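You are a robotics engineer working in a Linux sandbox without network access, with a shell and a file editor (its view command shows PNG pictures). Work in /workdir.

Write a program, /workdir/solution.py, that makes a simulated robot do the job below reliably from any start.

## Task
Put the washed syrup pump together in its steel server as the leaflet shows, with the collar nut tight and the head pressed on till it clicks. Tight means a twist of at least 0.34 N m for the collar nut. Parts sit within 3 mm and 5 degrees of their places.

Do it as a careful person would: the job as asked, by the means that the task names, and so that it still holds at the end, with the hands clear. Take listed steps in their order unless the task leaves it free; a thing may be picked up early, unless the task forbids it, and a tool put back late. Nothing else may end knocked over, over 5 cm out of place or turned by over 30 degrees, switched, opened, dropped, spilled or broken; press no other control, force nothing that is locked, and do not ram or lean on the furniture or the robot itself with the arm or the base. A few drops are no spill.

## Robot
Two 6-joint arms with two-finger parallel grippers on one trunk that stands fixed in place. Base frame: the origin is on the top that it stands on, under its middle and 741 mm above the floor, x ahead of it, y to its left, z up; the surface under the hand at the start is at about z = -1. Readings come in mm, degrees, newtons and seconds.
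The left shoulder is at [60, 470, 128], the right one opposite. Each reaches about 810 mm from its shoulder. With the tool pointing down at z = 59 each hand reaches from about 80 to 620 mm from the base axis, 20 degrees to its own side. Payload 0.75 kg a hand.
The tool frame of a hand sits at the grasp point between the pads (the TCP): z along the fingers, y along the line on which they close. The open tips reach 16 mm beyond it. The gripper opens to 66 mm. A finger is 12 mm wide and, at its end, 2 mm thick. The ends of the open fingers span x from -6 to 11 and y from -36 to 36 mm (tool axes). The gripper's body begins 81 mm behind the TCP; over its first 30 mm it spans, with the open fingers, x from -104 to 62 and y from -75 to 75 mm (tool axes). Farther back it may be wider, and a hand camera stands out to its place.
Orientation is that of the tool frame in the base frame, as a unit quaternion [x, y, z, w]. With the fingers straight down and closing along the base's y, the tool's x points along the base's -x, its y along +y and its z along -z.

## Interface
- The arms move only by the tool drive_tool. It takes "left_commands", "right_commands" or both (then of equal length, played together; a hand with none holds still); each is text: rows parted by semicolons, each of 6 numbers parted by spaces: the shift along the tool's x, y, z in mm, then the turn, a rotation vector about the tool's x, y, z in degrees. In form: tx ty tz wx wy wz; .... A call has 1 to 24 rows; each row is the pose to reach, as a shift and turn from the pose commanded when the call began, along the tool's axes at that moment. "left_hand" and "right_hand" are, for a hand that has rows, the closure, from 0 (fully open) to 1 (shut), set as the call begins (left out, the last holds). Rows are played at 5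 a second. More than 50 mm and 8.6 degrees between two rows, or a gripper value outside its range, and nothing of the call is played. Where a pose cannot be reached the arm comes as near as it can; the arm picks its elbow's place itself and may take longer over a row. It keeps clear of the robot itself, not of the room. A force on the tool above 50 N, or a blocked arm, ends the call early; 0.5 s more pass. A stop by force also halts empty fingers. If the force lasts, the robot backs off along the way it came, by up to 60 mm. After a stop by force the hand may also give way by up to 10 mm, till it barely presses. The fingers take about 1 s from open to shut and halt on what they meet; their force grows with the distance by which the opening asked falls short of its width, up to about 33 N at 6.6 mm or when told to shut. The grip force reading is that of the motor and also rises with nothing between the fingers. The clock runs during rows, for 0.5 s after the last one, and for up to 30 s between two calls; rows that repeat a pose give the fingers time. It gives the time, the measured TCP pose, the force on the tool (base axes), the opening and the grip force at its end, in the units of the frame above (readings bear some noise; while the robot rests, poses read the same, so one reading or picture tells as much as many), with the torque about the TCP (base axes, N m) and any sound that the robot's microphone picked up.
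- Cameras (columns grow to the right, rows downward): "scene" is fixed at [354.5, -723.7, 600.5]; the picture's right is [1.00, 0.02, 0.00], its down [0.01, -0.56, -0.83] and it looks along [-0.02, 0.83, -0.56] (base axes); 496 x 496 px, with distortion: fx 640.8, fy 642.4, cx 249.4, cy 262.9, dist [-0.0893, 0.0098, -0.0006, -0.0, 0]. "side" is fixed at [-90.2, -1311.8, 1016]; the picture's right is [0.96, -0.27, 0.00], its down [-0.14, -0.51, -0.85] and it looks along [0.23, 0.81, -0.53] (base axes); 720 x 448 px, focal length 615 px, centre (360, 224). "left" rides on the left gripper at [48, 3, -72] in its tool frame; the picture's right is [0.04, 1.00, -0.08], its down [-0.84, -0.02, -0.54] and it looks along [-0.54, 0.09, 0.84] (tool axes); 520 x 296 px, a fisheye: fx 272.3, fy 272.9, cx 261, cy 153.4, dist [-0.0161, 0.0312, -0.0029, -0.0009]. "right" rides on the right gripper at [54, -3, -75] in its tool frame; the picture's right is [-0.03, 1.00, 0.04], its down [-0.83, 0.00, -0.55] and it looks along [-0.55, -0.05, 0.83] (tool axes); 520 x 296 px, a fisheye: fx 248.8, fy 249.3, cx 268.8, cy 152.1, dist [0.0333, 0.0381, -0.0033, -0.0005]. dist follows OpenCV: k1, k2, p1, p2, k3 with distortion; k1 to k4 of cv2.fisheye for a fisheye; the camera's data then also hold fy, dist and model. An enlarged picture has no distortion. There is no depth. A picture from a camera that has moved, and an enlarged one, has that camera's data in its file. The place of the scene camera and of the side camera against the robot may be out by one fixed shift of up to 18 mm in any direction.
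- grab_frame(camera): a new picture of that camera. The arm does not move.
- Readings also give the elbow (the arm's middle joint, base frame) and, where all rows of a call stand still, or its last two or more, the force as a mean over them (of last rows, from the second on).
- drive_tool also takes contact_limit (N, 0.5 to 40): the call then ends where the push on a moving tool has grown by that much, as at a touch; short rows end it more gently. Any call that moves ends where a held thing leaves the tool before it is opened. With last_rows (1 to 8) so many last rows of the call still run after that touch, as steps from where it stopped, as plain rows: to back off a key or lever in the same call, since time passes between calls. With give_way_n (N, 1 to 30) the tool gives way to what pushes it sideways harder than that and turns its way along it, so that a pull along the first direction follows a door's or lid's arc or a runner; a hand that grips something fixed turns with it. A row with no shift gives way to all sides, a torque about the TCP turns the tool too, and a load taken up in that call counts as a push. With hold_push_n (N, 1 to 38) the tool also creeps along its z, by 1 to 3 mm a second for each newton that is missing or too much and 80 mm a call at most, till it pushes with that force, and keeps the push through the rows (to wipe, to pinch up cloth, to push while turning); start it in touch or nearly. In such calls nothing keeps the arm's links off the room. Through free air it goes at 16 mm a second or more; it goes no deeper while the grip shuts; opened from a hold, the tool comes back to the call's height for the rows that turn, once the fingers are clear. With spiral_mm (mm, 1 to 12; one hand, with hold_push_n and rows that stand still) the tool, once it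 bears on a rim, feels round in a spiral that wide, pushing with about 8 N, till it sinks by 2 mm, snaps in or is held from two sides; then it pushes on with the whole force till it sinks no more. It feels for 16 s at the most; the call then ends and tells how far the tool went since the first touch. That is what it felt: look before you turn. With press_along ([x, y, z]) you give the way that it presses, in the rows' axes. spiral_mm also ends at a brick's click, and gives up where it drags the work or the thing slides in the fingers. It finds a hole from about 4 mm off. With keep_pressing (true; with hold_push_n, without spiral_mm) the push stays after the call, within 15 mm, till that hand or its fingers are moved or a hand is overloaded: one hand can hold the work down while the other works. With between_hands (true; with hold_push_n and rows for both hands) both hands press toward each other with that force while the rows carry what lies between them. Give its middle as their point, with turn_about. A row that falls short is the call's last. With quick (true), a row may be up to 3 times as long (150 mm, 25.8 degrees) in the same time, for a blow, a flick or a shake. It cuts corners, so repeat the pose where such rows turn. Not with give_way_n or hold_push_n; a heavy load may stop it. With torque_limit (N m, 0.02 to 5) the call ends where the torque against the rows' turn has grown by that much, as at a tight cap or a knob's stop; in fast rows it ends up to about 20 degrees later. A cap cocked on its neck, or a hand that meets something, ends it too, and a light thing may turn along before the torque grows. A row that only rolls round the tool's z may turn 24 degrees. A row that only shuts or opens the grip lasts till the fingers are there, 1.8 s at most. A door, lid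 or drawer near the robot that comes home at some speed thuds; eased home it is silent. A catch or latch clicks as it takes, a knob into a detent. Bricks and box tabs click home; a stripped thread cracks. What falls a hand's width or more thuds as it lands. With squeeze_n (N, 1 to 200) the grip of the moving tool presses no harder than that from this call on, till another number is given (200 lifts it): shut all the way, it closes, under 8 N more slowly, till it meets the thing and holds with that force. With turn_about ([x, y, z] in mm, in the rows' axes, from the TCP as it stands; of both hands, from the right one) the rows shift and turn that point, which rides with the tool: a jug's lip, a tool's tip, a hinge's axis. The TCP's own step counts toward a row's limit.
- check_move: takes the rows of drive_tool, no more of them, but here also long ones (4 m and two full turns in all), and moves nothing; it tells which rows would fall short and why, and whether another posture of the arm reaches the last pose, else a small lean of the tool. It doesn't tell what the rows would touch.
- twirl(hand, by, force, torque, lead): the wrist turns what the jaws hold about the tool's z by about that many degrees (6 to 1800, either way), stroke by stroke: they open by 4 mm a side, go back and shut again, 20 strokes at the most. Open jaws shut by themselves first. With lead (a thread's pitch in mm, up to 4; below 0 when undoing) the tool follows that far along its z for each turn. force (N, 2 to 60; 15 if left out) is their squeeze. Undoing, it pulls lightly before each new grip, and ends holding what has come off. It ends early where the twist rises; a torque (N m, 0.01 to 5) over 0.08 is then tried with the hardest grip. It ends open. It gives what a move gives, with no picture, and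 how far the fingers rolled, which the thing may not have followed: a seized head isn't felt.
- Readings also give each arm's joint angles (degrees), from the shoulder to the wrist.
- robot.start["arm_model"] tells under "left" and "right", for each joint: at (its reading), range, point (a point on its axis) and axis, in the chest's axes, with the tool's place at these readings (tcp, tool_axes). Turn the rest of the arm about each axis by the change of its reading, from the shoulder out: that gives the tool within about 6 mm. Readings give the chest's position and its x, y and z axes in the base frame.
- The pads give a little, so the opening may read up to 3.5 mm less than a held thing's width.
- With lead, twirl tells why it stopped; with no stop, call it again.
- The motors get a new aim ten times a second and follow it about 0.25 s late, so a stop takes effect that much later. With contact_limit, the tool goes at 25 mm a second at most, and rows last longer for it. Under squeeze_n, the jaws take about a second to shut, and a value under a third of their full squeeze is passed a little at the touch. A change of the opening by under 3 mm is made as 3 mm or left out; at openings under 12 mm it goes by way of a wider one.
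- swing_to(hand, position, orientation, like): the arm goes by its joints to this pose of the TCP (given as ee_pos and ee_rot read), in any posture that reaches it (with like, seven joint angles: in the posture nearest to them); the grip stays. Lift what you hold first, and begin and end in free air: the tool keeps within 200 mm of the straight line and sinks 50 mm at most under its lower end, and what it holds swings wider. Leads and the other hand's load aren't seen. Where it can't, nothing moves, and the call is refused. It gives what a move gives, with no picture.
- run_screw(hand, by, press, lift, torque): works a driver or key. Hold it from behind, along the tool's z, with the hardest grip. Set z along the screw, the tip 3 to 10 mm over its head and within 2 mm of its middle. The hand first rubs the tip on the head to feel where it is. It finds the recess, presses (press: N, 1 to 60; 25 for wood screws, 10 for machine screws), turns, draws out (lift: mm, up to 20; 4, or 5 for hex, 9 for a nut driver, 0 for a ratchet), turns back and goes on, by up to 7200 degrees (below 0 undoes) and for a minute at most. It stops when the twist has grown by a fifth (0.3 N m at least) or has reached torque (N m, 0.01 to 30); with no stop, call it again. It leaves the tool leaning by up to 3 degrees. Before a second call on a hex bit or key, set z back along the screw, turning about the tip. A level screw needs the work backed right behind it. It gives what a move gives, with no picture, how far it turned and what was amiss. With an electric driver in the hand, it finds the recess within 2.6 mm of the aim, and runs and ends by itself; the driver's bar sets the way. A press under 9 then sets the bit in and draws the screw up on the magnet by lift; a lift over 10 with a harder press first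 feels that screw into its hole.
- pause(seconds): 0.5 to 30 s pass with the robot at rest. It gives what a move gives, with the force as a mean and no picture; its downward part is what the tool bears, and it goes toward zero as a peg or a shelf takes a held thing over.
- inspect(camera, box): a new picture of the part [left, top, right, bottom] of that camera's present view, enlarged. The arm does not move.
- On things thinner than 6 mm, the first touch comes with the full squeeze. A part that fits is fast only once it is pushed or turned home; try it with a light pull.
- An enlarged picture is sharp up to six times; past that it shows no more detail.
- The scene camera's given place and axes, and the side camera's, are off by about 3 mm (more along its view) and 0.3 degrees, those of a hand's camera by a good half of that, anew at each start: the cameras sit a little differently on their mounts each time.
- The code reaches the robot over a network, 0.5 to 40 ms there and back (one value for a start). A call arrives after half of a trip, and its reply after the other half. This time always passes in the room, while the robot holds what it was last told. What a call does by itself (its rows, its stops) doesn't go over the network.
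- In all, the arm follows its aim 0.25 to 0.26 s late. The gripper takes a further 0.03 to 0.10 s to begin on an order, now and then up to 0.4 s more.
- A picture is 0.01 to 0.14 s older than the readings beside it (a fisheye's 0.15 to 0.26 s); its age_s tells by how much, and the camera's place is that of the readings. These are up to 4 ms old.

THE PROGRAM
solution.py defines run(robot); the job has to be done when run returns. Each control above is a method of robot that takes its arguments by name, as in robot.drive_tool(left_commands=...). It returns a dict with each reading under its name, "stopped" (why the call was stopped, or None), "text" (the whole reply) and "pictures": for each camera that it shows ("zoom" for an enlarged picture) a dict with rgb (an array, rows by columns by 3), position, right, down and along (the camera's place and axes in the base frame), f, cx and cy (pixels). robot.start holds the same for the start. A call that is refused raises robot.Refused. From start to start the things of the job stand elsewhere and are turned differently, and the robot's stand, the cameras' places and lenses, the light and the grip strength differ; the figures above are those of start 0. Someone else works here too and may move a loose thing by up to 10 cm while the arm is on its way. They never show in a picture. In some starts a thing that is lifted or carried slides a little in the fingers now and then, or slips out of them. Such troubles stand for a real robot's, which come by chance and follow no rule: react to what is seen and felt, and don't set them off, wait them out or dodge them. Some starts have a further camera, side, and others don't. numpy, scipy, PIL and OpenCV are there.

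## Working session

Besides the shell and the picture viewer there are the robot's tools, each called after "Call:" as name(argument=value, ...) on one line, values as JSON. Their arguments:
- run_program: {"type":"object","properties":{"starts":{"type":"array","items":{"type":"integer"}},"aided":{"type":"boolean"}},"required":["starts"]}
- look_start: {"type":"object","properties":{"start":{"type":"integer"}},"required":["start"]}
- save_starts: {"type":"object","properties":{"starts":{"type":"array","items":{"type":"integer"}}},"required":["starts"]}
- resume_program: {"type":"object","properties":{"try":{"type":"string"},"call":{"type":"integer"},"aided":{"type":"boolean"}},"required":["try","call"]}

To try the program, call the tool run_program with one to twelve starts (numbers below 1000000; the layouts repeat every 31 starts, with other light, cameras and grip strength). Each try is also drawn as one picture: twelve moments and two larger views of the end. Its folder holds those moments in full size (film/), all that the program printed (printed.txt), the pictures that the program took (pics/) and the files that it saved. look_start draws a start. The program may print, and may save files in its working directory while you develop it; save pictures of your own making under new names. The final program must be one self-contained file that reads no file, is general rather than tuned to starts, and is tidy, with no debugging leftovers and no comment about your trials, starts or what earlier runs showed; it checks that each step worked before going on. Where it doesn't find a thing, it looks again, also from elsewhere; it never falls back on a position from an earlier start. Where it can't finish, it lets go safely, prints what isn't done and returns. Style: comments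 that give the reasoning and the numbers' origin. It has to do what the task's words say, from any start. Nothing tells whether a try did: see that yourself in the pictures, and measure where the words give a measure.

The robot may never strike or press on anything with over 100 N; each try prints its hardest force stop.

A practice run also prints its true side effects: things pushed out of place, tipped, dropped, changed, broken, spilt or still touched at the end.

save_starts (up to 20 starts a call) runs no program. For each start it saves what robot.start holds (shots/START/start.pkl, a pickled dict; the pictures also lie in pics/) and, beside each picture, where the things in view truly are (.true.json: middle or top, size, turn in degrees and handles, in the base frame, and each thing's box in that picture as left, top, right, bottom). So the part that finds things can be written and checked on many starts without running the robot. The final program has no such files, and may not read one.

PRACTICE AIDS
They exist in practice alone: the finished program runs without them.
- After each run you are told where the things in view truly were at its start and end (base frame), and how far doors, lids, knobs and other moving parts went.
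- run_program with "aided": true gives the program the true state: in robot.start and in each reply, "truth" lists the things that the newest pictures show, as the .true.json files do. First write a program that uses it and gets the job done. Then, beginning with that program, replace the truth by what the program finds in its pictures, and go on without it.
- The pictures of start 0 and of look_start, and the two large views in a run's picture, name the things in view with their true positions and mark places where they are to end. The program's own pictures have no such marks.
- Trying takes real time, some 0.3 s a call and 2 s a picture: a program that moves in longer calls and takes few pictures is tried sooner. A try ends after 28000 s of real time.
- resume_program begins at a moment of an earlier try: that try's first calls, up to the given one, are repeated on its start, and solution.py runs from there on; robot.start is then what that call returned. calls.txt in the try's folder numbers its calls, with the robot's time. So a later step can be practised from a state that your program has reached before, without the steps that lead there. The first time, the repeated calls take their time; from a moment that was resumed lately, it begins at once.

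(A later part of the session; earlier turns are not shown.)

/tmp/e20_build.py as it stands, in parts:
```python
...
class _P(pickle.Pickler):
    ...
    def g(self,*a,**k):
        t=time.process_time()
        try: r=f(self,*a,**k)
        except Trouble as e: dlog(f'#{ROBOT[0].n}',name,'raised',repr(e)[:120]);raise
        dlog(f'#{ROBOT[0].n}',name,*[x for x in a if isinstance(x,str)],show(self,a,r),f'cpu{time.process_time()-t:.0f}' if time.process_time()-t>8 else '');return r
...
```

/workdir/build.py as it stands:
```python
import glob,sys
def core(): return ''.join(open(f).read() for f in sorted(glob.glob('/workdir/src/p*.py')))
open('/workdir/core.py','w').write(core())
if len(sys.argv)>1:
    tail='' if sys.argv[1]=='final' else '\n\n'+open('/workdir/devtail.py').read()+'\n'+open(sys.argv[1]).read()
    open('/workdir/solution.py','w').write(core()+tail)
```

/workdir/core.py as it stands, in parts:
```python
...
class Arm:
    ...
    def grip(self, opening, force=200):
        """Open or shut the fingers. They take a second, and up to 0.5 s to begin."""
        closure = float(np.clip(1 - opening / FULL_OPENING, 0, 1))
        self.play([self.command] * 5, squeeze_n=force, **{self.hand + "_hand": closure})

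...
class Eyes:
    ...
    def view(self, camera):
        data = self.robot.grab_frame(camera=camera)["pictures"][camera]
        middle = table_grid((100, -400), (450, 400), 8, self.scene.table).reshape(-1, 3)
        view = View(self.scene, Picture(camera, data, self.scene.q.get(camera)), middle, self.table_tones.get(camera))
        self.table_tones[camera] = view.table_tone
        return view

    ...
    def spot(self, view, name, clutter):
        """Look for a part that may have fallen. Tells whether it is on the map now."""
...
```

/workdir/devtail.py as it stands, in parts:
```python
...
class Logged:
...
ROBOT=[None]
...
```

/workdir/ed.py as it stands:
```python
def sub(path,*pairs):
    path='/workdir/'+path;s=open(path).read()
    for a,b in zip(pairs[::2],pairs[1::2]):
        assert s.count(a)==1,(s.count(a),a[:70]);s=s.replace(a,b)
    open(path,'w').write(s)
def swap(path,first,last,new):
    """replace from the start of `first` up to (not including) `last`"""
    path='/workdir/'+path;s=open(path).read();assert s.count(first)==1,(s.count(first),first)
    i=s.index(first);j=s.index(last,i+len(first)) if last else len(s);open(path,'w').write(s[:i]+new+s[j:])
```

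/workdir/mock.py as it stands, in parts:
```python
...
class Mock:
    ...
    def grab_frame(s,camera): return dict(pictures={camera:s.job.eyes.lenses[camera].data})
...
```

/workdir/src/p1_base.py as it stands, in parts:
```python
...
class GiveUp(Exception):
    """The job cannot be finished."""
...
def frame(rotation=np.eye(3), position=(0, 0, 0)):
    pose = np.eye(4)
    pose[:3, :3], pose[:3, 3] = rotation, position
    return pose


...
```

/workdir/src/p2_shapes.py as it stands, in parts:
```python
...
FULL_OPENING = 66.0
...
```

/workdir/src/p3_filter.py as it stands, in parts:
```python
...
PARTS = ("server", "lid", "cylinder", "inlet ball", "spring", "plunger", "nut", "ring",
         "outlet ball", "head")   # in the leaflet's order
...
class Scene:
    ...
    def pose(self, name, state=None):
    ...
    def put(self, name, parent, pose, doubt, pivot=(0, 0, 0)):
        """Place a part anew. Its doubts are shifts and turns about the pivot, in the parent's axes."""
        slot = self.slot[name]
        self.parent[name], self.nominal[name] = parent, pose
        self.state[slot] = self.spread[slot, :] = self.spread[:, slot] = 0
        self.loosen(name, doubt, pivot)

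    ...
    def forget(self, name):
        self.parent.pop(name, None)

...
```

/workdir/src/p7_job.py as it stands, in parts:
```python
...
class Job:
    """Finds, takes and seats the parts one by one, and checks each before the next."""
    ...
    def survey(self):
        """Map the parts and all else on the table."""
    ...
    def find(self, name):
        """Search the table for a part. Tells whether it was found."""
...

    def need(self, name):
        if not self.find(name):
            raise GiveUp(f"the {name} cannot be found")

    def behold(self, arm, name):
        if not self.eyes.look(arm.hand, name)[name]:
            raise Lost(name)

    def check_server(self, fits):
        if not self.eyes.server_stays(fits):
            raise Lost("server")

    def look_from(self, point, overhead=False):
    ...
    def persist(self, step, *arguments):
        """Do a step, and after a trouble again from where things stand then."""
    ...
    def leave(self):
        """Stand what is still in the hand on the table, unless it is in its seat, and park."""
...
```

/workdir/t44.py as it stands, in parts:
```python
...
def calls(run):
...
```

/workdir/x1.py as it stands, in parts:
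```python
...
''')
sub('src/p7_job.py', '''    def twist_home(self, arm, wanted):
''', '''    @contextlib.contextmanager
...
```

Call:
run_program(starts=[418,419,420,421,422,423,424,425,426,427])

```text
start 418: the program ran to its end; ended at 968 s after 739 calls; force stops 0; side effects: none; picture: runs/077_start418/film.png
truly, at the start (base frame, mm): syrup server middle [358.0, 201.0, 38.0], turned -87.0 degrees; server lid middle [272.0, 439.0, 5.0], turned -40.0 degrees; pump cylinder middle [403.0, -10.0, 39.0], turned -103.0 degrees; valve ball middle [363.0, 119.0, -3.0], turned 93.0 degrees; pump spring middle [496.0, 522.0, 11.0], turned 82.0 degrees; pump plunger middle [418.0, 343.0, 39.0], turned -128.0 degrees; portion ring middle [157.0, 231.0, -3.0], turned -19.0 degrees; valve ball middle [126.0, 64.0, -3.0], turned -108.0 degrees; collar nut middle [332.0, -133.0, 2.0], turned 90.0 degrees; pump head middle [246.0, 2.0, 5.0], turned -69.0 degrees; scrap tray middle [194.0, -165.0, 3.0], turned -121.0 degrees; ball rest middle [246.0, 213.0, -5.0], turned -93.0 degrees; letter tile middle [361.0, 557.0, -2.0], turned -128.0 degrees; letter tile middle [229.0, 569.0, -2.0], turned -83.0 degrees; letter tile middle [290.0, 614.0, -2.0], turned -140.0 degrees; leaflet middle [509.0, -296.0, 124.0], turned -90.0 degrees
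truly, at the end (base frame, mm): syrup server middle [358.0, 201.0, 38.0], turned -87.0 degrees; server lid middle [358.0, 202.0, 91.0], turned -87.0 degrees; pump cylinder middle [359.0, 201.0, 66.0], turned -89.0 degrees; pump spring middle [359.0, 200.0, 50.0], turned 43.0 degrees; pump plunger middle [358.0, 201.0, 119.0], turned -150.0 degrees; portion ring middle [358.0, 201.0, 124.0], turned 7.0 degrees; collar nut middle [358.0, 202.0, 107.0], turned 170.0 degrees; pump head middle [335.0, 200.0, 169.0], turned -88.0 degrees; letter tile middle [290.0, 614.0, -2.0], turned -140.0 degrees; letter tile middle [229.0, 569.0, -2.0], turned -83.0 degrees; letter tile middle [361.0, 557.0, -2.0], turned -128.0 degrees; letter tile middle [411.0, 607.0, -2.0], turned 17.0 degrees; letter tile middle [175.0, 635.0, -2.0], turned -34.0 degrees; letter tile middle [359.0, 705.0, -2.0], turned -76.0 degrees; letter tile middle [479.0, 629.0, -2.0], turned -51.0 degrees; letter tile middle [480.0, 702.0, -2.0], turned -95.0 degrees
The nut is tight: the twist reads 0.58 N m.
The head has clicked on, and the pump is together.

start 419: the program ran to its end; ended at 1007 s after 762 calls; force stops 0; side effects: none; picture: runs/077_start419/film.png
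truly, at the start (base frame, mm): syrup server middle [393.0, 35.0, 45.0], turned 13.0 degrees; server lid middle [320.0, 347.0, 12.0], turned 25.0 degrees; pump cylinder middle [210.0, 317.0, 46.0], turned 134.0 degrees; valve ball middle [348.0, 195.0, 3.0], turned 152.0 degrees; pump spring middle [308.0, 191.0, 18.0], turned 129.0 degrees; pump plunger middle [480.0, 174.0, 47.0], turned 109.0 degrees; portion ring middle [148.0, 94.0, 4.0], turned -136.0 degrees; valve ball middle [538.0, 325.0, 3.0], turned -118.0 degrees; collar nut middle [304.0, -53.0, 8.0], turned 29.0 degrees; pump head middle [468.0, -123.0, 12.0], turned 80.0 degrees; letter tile middle [377.0, 494.0, 4.0], turned 50.0 degrees; ball rest middle [242.0, 109.0, 1.0], turned -87.0 degrees; letter tile middle [221.0, 430.0, 4.0], turned -52.0 degrees; letter tile middle [289.0, 491.0, 4.0], turned -101.0 degrees; scrap tray middle [271.0, -264.0, 7.0], turned -92.0 degrees; letter tile middle [461.0, 556.0, 4.0], turned -78.0 degrees
truly, at the end (base frame, mm): syrup server middle [393.0, 36.0, 45.0], turned 12.0 degrees; server lid middle [394.0, 35.0, 100.0], turned 12.0 degrees; pump cylinder middle [394.0, 35.0, 74.0], turned 126.0 degrees; valve ball middle [394.0, 35.0, 171.0], turned 124.0 degrees; pump spring middle [392.0, 35.0, 58.0], turned 111.0 degrees; pump plunger middle [393.0, 35.0, 129.0], turned 91.0 degrees; portion ring middle [394.0, 35.0, 134.0], turned -111.0 degrees; valve ball middle [394.0, 35.0, 37.0], turned -142.0 degrees; collar nut middle [394.0, 35.0, 116.0], turned 138.0 degrees; pump head middle [399.0, 12.0, 180.0], turned 14.0 degrees; letter tile middle [281.0, 564.0, 4.0], turned -70.0 degrees; letter tile middle [324.0, 626.0, 4.0], turned -91.0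 degrees; letter tile middle [219.0, 625.0, 4.0], turned -89.0 degrees; letter tile middle [289.0, 491.0, 4.0], turned -101.0 degrees; letter tile middle [184.0, 520.0, 4.0], turned 51.0 degrees; letter tile middle [377.0, 494.0, 4.0], turned 50.0 degrees
The nut is tight: the twist reads 0.55 N m.
The head has clicked on, and the pump is together.

start 420: the program ran to its end; ended at 1138 s after 870 calls; force stops 0; side effects: none; picture: runs/077_start420/film.png
truly, at the start (base frame, mm): syrup server middle [436.0, 75.0, 39.0], turned -80.0 degrees; server lid middle [205.0, 281.0, 6.0], turned -71.0 degrees; pump cylinder middle [515.0, -45.0, 40.0], turned -112.0 degrees; valve ball middle [376.0, 242.0, -2.0], turned -67.0 degrees; pump spring middle [386.0, 159.0, 13.0], turned -82.0 degrees; pump plunger middle [338.0, 187.0, 41.0], turned -36.0 degrees; portion ring middle [127.0, -3.0, -2.0], turned 162.0 degrees; valve ball middle [341.0, -163.0, -2.0], turned -100.0 degrees; collar nut middle [399.0, -93.0, 3.0], turned 149.0 degrees; pump head middle [295.0, -30.0, 6.0], turned 171.0 degrees; ball rest middle [276.0, 123.0, -4.0], turned -130.0 degrees; scrap tray middle [277.0, -226.0, 2.0], turned -119.0 degrees; leaflet middle [648.0, 199.0, 133.0], turned -90.0 degrees; leaflet middle [556.0, -368.0, 133.0], turned -90.0 degrees; letter tile middle [304.0, 487.0, -1.0], turned -97.0 degrees; letter tile middle [202.0, 476.0, -1.0], turned -86.0 degrees
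truly, at the end (base frame, mm): syrup server middle [436.0, 75.0, 39.0], turned -81.0 degrees; server lid middle [436.0, 76.0, 93.0], turned 9.0 degrees; pump cylinder middle [436.0, 76.0, 68.0], turned -54.0 degrees; valve ball middle [436.0, 76.0, 162.0], turned -80.0 degrees; pump spring middle [436.0, 74.0, 52.0], turned 22.0 degrees; pump plunger middle [436.0, 76.0, 121.0], turned -67.0 degrees; portion ring middle [436.0, 76.0, 126.0], turned -120.0 degrees; valve ball middle [436.0, 76.0, 31.0], turned -163.0 degrees; collar nut middle [436.0, 76.0, 109.0], turned 151.0 degrees; pump head middle [432.0, 99.0, 171.0], turned -170.0 degrees; letter tile middle [294.0, 568.0, -1.0], turned -90.0 degrees; letter tile middle [224.0, 545.0, -1.0], turned -6.0 degrees; letter tile middle [329.0, 626.0, -1.0], turned -110.0 degrees; letter tile middle [243.0, 638.0, -1.0], turned -35.0 degrees; letter tile middle [362.0, 554.0, -1.0], turned 6.0 degrees; letter tile middle [304.0, 487.0, -1.0], turned -97.0 degrees
Trying again: the nut is not where it was.
The nut is tight: the twist reads 0.53 N m.
The head has clicked on, and the pump is together.

start 421: the program ran to its end; ended at 449 s after 289 calls; force stops 0; side effects: none; picture: runs/077_start421/film.png
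truly, at the start (base frame, mm): syrup server middle [380.0, 103.0, 45.0], turned -93.0 degrees; server lid middle [152.0, 102.0, 12.0], turned -176.0 degrees; pump cylinder middle [531.0, 108.0, 46.0], turned -147.0 degrees; valve ball middle [305.0, 335.0, 4.0], turned -56.0 degrees; pump spring middle [255.0, 181.0, 18.0], turned 114.0 degrees; pump plunger middle [323.0, 254.0, 47.0], turned 75.0 degrees; portion ring middle [461.0, 0.0, 4.0], turned 46.0 degrees; valve ball middle [332.0, -88.0, 4.0], turned -141.0 degrees; collar nut middle [484.0, 61.0, 8.0], turned -6.0 degrees; pump head middle [254.0, 6.0, 12.0], turned 87.0 degrees; ball rest middle [272.0, 88.0, 2.0], turned -91.0 degrees; letter tile middle [371.0, 403.0, 4.0], turned -110.0 degrees; scrap tray middle [302.0, -304.0, 9.0], turned -100.0 degrees; letter tile middle [251.0, 461.0, 4.0], turned -96.0 degrees; letter tile middle [413.0, 496.0, 4.0], turned -17.0 degrees; letter tile middle [488.0, 496.0, 4.0], turned -87.0 degrees
truly, at the end (base frame, mm): syrup server middle [369.0, 138.0, 45.0], turned -93.0 degrees; server lid middle [238.0, 176.0, 12.0], turned -176.0 degrees; pump cylinder middle [531.0, 108.0, 46.0], turned -147.0 degrees; valve ball middle [305.0, 335.0, 4.0], turned -56.0 degrees; pump spring middle [316.0, 540.0, 18.0], turned 103.0 degrees; pump plunger middle [323.0, 254.0, 47.0], turned 75.0 degrees; portion ring middle [461.0, 0.0, 4.0], turned 46.0 degrees; valve ball middle [332.0, -88.0, 4.0], turned -141.0 degrees; collar nut middle [484.0, 61.0, 8.0], turned -6.0 degrees; pump head middle [254.0, 6.0, 12.0], turned 87.0 degrees; letter tile middle [274.0, 525.0, 4.0], turned 1.0 degrees; letter tile middle [235.0, 615.0, 4.0], turned -148.0 degrees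; letter tile middle [348.0, 548.0, 4.0], turned -146.0 degrees; letter tile middle [251.0, 461.0, 4.0], turned -96.0 degrees; letter tile middle [430.0, 585.0, 4.0], turned -78.0 degrees; letter tile middle [413.0, 496.0, 4.0], turned -17.0 degrees
Trying again: the server is not where it was.
Trying again: stopped in row 5 (left hand): the held thing left the tool; the commanded pose is now the measured one.
Trying again: stopped in row 6 (left hand): the held thing left the tool; the commanded pose is now the measured one.
Not done: lid, cylinder, inlet ball, spring, plunger, nut, ring, outlet ball, head (the lid cannot be found).

start 422: the program ran to its end; ended at 1277 s after 926 calls; force stops 0; side effects: none; picture: runs/077_start422/film.png
truly, at the start (base frame, mm): syrup server middle [418.0, -45.0, 40.0], turned -74.0 degrees; server lid middle [172.0, 16.0, 7.0], turned -167.0 degrees; pump cylinder middle [550.0, -193.0, 41.0], turned -9.0 degrees; valve ball middle [411.0, -255.0, -1.0], turned 90.0 degrees; pump spring middle [548.0, 155.0, 13.0], turned -12.0 degrees; pump plunger middle [344.0, -243.0, 42.0], turned 56.0 degrees; portion ring middle [557.0, -130.0, -1.0], turned 48.0 degrees; valve ball middle [578.0, -26.0, -1.0], turned -94.0 degrees; collar nut middle [313.0, -169.0, 3.0], turned -180.0 degrees; pump head middle [389.0, -345.0, 7.0], turned -104.0 degrees; ball rest middle [295.0, -51.0, -4.0], turned -101.0 degrees; letter tile middle [382.0, 293.0, -1.0], turned -124.0 degrees; scrap tray middle [245.0, -458.0, 3.0], turned -71.0 degrees; letter tile middle [197.0, 308.0, -1.0], turned -121.0 degrees; letter tile middle [314.0, 359.0, -1.0], turned -76.0 degrees; letter tile middle [473.0, 325.0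, -1.0], turned -33.0 degrees
truly, at the end (base frame, mm): syrup server middle [424.0, 72.0, 40.0], turned -76.0 degrees; server lid middle [424.0, 72.0, 94.0], turned -166.0 degrees; pump cylinder middle [424.0, 72.0, 69.0], turned 13.0 degrees; valve ball middle [424.0, 72.0, 32.0], turned 57.0 degrees; pump spring middle [424.0, 72.0, 53.0], turned -54.0 degrees; pump plunger middle [424.0, 71.0, 123.0], turned 39.0 degrees; portion ring middle [424.0, 72.0, 128.0], turned 70.0 degrees; valve ball middle [424.0, 71.0, 164.0], turned -73.0 degrees; collar nut middle [424.0, 72.0, 110.0], turned 138.0 degrees; pump head middle [429.0, 49.0, 173.0], turned 14.0 degrees; scrap tray middle [245.0, -458.0, 3.0], turned -71.0 degrees; letter tile middle [239.0, 453.0, -1.0], turned -139.0 degrees; letter board middle [357.0, 660.0, 1.0], turned -87.0 degrees; letter tile middle [364.0, 448.0, -1.0], turned -74.0 degrees; letter tile middle [455.0, 466.0, -1.0], turned -66.0 degrees; letter tile middle [252.0, 361.0, -1.0], turned 5.0 degrees
Trying again: the server is not where it was.
The nut is tight: the twist reads 0.53 N m.
The head has clicked on, and the pump is together.

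start 423: the program ran to its end; ended at 1201 s after 906 calls; force stops 0; side effects: none; picture: runs/077_start423/film.png
truly, at the start (base frame, mm): syrup server middle [424.0, 90.0, 40.0], turned 69.0 degrees; server lid middle [157.0, 252.0, 6.0], turned 148.0 degrees; pump cylinder middle [395.0, 284.0, 41.0], turned -90.0 degrees; valve ball middle [532.0, 246.0, -2.0], turned 95.0 degrees; pump spring middle [266.0, 336.0, 13.0], turned 114.0 degrees; pump plunger middle [486.0, -100.0, 42.0], turned -178.0 degrees; portion ring middle [399.0, -171.0, -1.0], turned 130.0 degrees; valve ball middle [162.0, 48.0, -2.0], turned 124.0 degrees; collar nut middle [436.0, -30.0, 3.0], turned 20.0 degrees; pump head middle [256.0, -80.0, 6.0], turned -141.0 degrees; letter tile middle [223.0, 436.0, -1.0], turned -32.0 degrees; ball rest middle [267.0, 101.0, -4.0], turned -88.0 degrees; letter tile middle [309.0, 496.0, -1.0], turned -33.0 degrees; scrap tray middle [251.0, -272.0, 4.0], turned -117.0 degrees; letter tile middle [227.0, 515.0, -1.0], turned 49.0 degrees; letter tile middle [379.0, 530.0, -1.0], turned -29.0 degrees
truly, at the end (base frame, mm): syrup server middle [424.0, 90.0, 40.0], turned 69.0 degrees; server lid middle [425.0, 90.0, 94.0], turned 159.0 degrees; pump cylinder middle [425.0, 91.0, 69.0], turned -108.0 degrees; valve ball middle [424.0, 91.0, 165.0], turned 40.0 degrees; pump spring middle [426.0, 90.0, 53.0], turned 115.0 degrees; pump plunger middle [424.0, 91.0, 123.0], turned -173.0 degrees; portion ring middle [425.0, 91.0, 128.0], turned -125.0 degrees; valve ball middle [425.0, 91.0, 31.0], turned -115.0 degrees; collar nut middle [425.0, 90.0, 110.0], turned -11.0 degrees; pump head middle [402.0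, 99.0, 174.0], turned -111.0 degrees; letter tile middle [269.0, 571.0, -1.0], turned -86.0 degrees; letter tile middle [301.0, 632.0, -1.0], turned -92.0 degrees; letter tile middle [227.0, 515.0, -1.0], turned 49.0 degrees; letter tile middle [309.0, 496.0, -1.0], turned -33.0 degrees; letter tile middle [379.0, 530.0, -1.0], turned -29.0 degrees; letter tile middle [174.0, 612.0, -1.0], turned -106.0 degrees
The nut is tight: the twist reads 0.53 N m.
Trying again: the fingers missed the outlet ball.
Trying again: stopped in row 3 (left hand): the held thing left the tool; the commanded pose is now the measured one.
Trying again: stopped in row 3 (left hand): the held thing left the tool; the commanded pose is now the measured one.
The head has clicked on, and the pump is together.

start 424: the program ran to its end; ended at 1222 s after 901 calls; force stops 0; side effects: none; picture: runs/077_start424/film.png
truly, at the start (base frame, mm): syrup server middle [372.0, 17.0, 44.0], turned -96.0 degrees; server lid middle [300.0, 177.0, 11.0], turned -80.0 degrees; pump cylinder middle [506.0, 116.0, 45.0], turned 169.0 degrees; valve ball middle [234.0, 279.0, 3.0], turned -100.0 degrees; pump spring middle [438.0, 163.0, 18.0], turned -38.0 degrees; pump plunger middle [523.0, 35.0, 46.0], turned -150.0 degrees; portion ring middle [447.0, -147.0, 3.0], turned -65.0 degrees; valve ball middle [332.0, -175.0, 3.0], turned -86.0 degrees; collar nut middle [405.0, -218.0, 8.0], turned -71.0 degrees; pump head middle [245.0, -177.0, 11.0], turned -1.0 degrees; ball rest middle [264.0, 45.0, 1.0], turned -97.0 degrees; scrap tray middle [282.0, -356.0, 8.0], turned -134.0 degrees; letter tile middle [199.0, 361.0, 4.0], turned -48.0 degrees; letter tile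 middle [311.0, 399.0, 4.0], turned -99.0 degrees; letter tile middle [385.0, 416.0, 4.0], turned -8.0 degrees; letter tile middle [454.0, 416.0, 4.0], turned -76.0 degrees
truly, at the end (base frame, mm): syrup server middle [372.0, 17.0, 44.0], turned -96.0 degrees; server lid middle [373.0, 18.0, 99.0], turned -96.0 degrees; pump cylinder middle [372.0, 17.0, 73.0], turned 148.0 degrees; pump spring middle [373.0, 16.0, 57.0], turned -57.0 degrees; pump plunger middle [372.0, 17.0, 127.0], turned -163.0 degrees; portion ring middle [373.0, 17.0, 132.0], turned -47.0 degrees; valve ball middle [372.0, 17.0, 168.0], turned -67.0 degrees; collar nut middle [373.0, 18.0, 114.0], turned 37.0 degrees; pump head middle [370.0, -6.0, 178.0], turned -6.0 degrees; letter tile middle [216.0, 562.0, 4.0], turned -68.0 degrees; letter tile middle [320.0, 484.0, 4.0], turned -107.0 degrees; letter tile middle [396.0, 496.0, 4.0], turned -139.0 degrees; letter tile middle [208.0, 440.0, 4.0], turned 37.0 degrees; letter tile middle [311.0, 399.0, 4.0], turned -99.0 degrees; letter tile middle [385.0, 416.0, 4.0], turned -8.0 degrees; scrap tray middle [282.0, -356.0, 8.0], turned -134.0 degrees
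Trying again: the nut is not where it was.
The nut is tight: the twist reads 0.62 N m.
The head has clicked on, and the pump is together.

start 425: the program ran to its end; ended at 1225 s after 900 calls; force stops 0; side effects: none; picture: runs/077_start425/film.png
truly, at the start (base frame, mm): syrup server middle [448.0, -180.0, 40.0], turned -103.0 degrees; server lid middle [509.0, 130.0, 7.0], turned -21.0 degrees; pump cylinder middle [419.0, -53.0, 41.0], turned -60.0 degrees; valve ball middle [246.0, -313.0, -1.0], turned -135.0 degrees; pump spring middle [395.0, -6.0, 14.0], turned 102.0 degrees; pump plunger middle [280.0, -1.0, 41.0], turned 86.0 degrees; portion ring middle [467.0, -347.0, 0.0], turned 62.0 degrees; valve ball middle [376.0, 160.0, -1.0], turned -30.0 degrees; collar nut middle [324.0, -201.0, 4.0], turned -41.0 degrees; pump head middle [343.0, -338.0, 7.0], turned 170.0 degrees; ball rest middle [278.0, -114.0, -2.0], turned -82.0 degrees; letter tile middle [285.0, 244.0, 0.0], turned -94.0 degrees; scrap tray middle [270.0, -489.0, 4.0], turned -114.0 degrees; letter tile middle [397.0, 239.0, 0.0], turned -87.0 degrees; letter tile middle [267.0, 310.0, 0.0], turned 11.0 degrees; letter tile middle [337.0, 325.0, 0.0], turned -112.0 degrees
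truly, at the end (base frame, mm): syrup server middle [447.0, -179.0, 40.0], turned -104.0 degrees; server lid middle [448.0, -179.0, 93.0], turned -104.0 degrees; pump cylinder middle [448.0, -179.0, 68.0], turned -44.0 degrees; valve ball middle [447.0, -179.0, 161.0], turned -141.0 degrees; pump spring middle [448.0, -180.0, 52.0], turned 104.0 degrees; pump plunger middle [447.0, -179.0, 121.0], turned 86.0 degrees; portion ring middle [448.0, -178.0, 125.0], turned 158.0 degrees; valve ball middle [448.0, -179.0, 31.0], turned 90.0 degrees; collar nut middle [448.0, -179.0, 108.0], turned 179.0 degrees; pump head middle [425.0, -173.0, 170.0], turned -104.0 degrees; leaflet middle [493.0, -648.0, 136.0], turned -96.0 degrees; scrap tray middle [270.0, -489.0, 4.0], turned -114.0 degrees; letter board middle [465.0, 589.0, 2.0], turned -91.0 degrees; letter tile middle [398.0, 368.0, 0.0], turned -110.0 degrees; letter tile middle [337.0, 325.0, 0.0], turned -112.0 degrees; letter tile middle [267.0, 310.0, 0.0], turned 11.0 degrees
Trying again: the lid is not where it was.
The nut is tight: the twist reads 0.56 N m.
The head has clicked on, and the pump is together.

start 426: the program ran to its end; ended at 1338 s after 980 calls; force stops 0; side effects: none; picture: runs/077_start426/film.png
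truly, at the start (base frame, mm): syrup server middle [424.0, 6.0, 45.0], turned -32.0 degrees; server lid middle [235.0, 157.0, 10.0], turned 39.0 degrees; pump cylinder middle [367.0, 254.0, 46.0], turned 41.0 degrees; valve ball middle [452.0, -218.0, 1.0], turned -127.0 degrees; pump spring middle [510.0, -40.0, 17.0], turned -86.0 degrees; pump plunger middle [482.0, 106.0, 47.0], turned 119.0 degrees; portion ring middle [137.0, 52.0, 2.0], turned -39.0 degrees; valve ball middle [541.0, -93.0, 1.0], turned 134.0 degrees; collar nut middle [270.0, -179.0, 6.0], turned -61.0 degrees; pump head middle [158.0, -135.0, 10.0], turned 172.0 degrees; ball rest middle [237.0, -46.0, -1.0], turned -76.0 degrees; letter tile middle [371.0, 331.0, 1.0], turned -68.0 degrees; scrap tray middle [242.0, -324.0, 7.0], turned -131.0 degrees; letter tile middle [306.0, 403.0, 1.0], turned -105.0 degrees; letter tile middle [423.0, 379.0, 1.0], turned 29.0 degrees; letter tile middle [237.0, 437.0, 1.0], turned 13.0 degrees
truly, at the end (base frame, mm): syrup server middle [425.0, 7.0, 45.0], turned -33.0 degrees; server lid middle [425.0, 8.0, 102.0], turned 57.0 degrees; pump cylinder middle [425.0, 9.0, 75.0], turned 24.0 degrees; valve ball middle [425.0, 8.0, 175.0], turned -11.0 degrees; pump spring middle [426.0, 10.0, 58.0], turned -129.0 degrees; pump plunger middle [425.0, 9.0, 132.0], turned 110.0 degrees; portion ring middle [425.0, 8.0, 137.0], turned -9.0 degrees; valve ball middle [425.0, 9.0, 36.0], turned -67.0 degrees; collar nut middle [425.0, 8.0, 119.0], turned 167.0 degrees; pump head middle [404.0, 22.0, 185.0], turned -123.0 degrees; letter tile middle [223.0, 514.0, 1.0], turned -129.0 degrees; letter tile middle [313.0, 477.0, 1.0], turned -124.0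 degrees; letter tile middle [237.0, 437.0, 1.0], turned 13.0 degrees; letter tile middle [413.0, 471.0, 1.0], turned -136.0 degrees; letter tile middle [306.0, 403.0, 1.0], turned -105.0 degrees; letter board middle [380.0, 728.0, 3.0], turned -88.0 degrees
Trying again: the lid is not where it was.
The nut is tight: the twist reads 0.52 N m.
Trying again: the head does not sit right.
The head has clicked on, and the pump is together.

start 427: the program ran to its end; ended at 1138 s after 851 calls; force stops 0; side effects: none; picture: runs/077_start427/film.png
truly, at the start (base frame, mm): 
truly, at the end (base frame, mm): syrup server middle [394.0, 40.0, 47.0], turned -96.0 degrees; server lid middle [394.0, 40.0, 100.0], turned -6.0 degrees; pump cylinder middle [394.0, 40.0, 75.0], turned 136.0 degrees; valve ball middle [394.0, 40.0, 38.0], turned -164.0 degrees; pump spring middle [394.0, 39.0, 59.0], turned -127.0 degrees; pump plunger middle [394.0, 40.0, 129.0], turned 177.0 degrees; portion ring middle [394.0, 40.0, 133.0], turned 51.0 degrees; valve ball middle [394.0, 40.0, 169.0], turned -10.0 degrees; collar nut middle [394.0, 40.0, 116.0], turned 112.0 degrees; pump head middle [417.0, 37.0, 178.0], turned 85.0 degrees; letter tile middle [392.0, 524.0, 7.0], turned -128.0 degrees; letter tile middle [373.0, 426.0, 7.0], turned -101.0 degrees; letter tile middle [222.0, 383.0, 7.0], turned -55.0 degrees; letter tile middle [290.0, 367.0, 7.0], turned -25.0 degrees; leaflet middle [558.0, -505.0, 129.0], turned -129.0 degrees; letter board middle [428.0, 715.0, 8.0], turned -94.0 degrees
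The nut is tight: the twist reads 0.54 N m.
The head has clicked on, and the pump is together.
```

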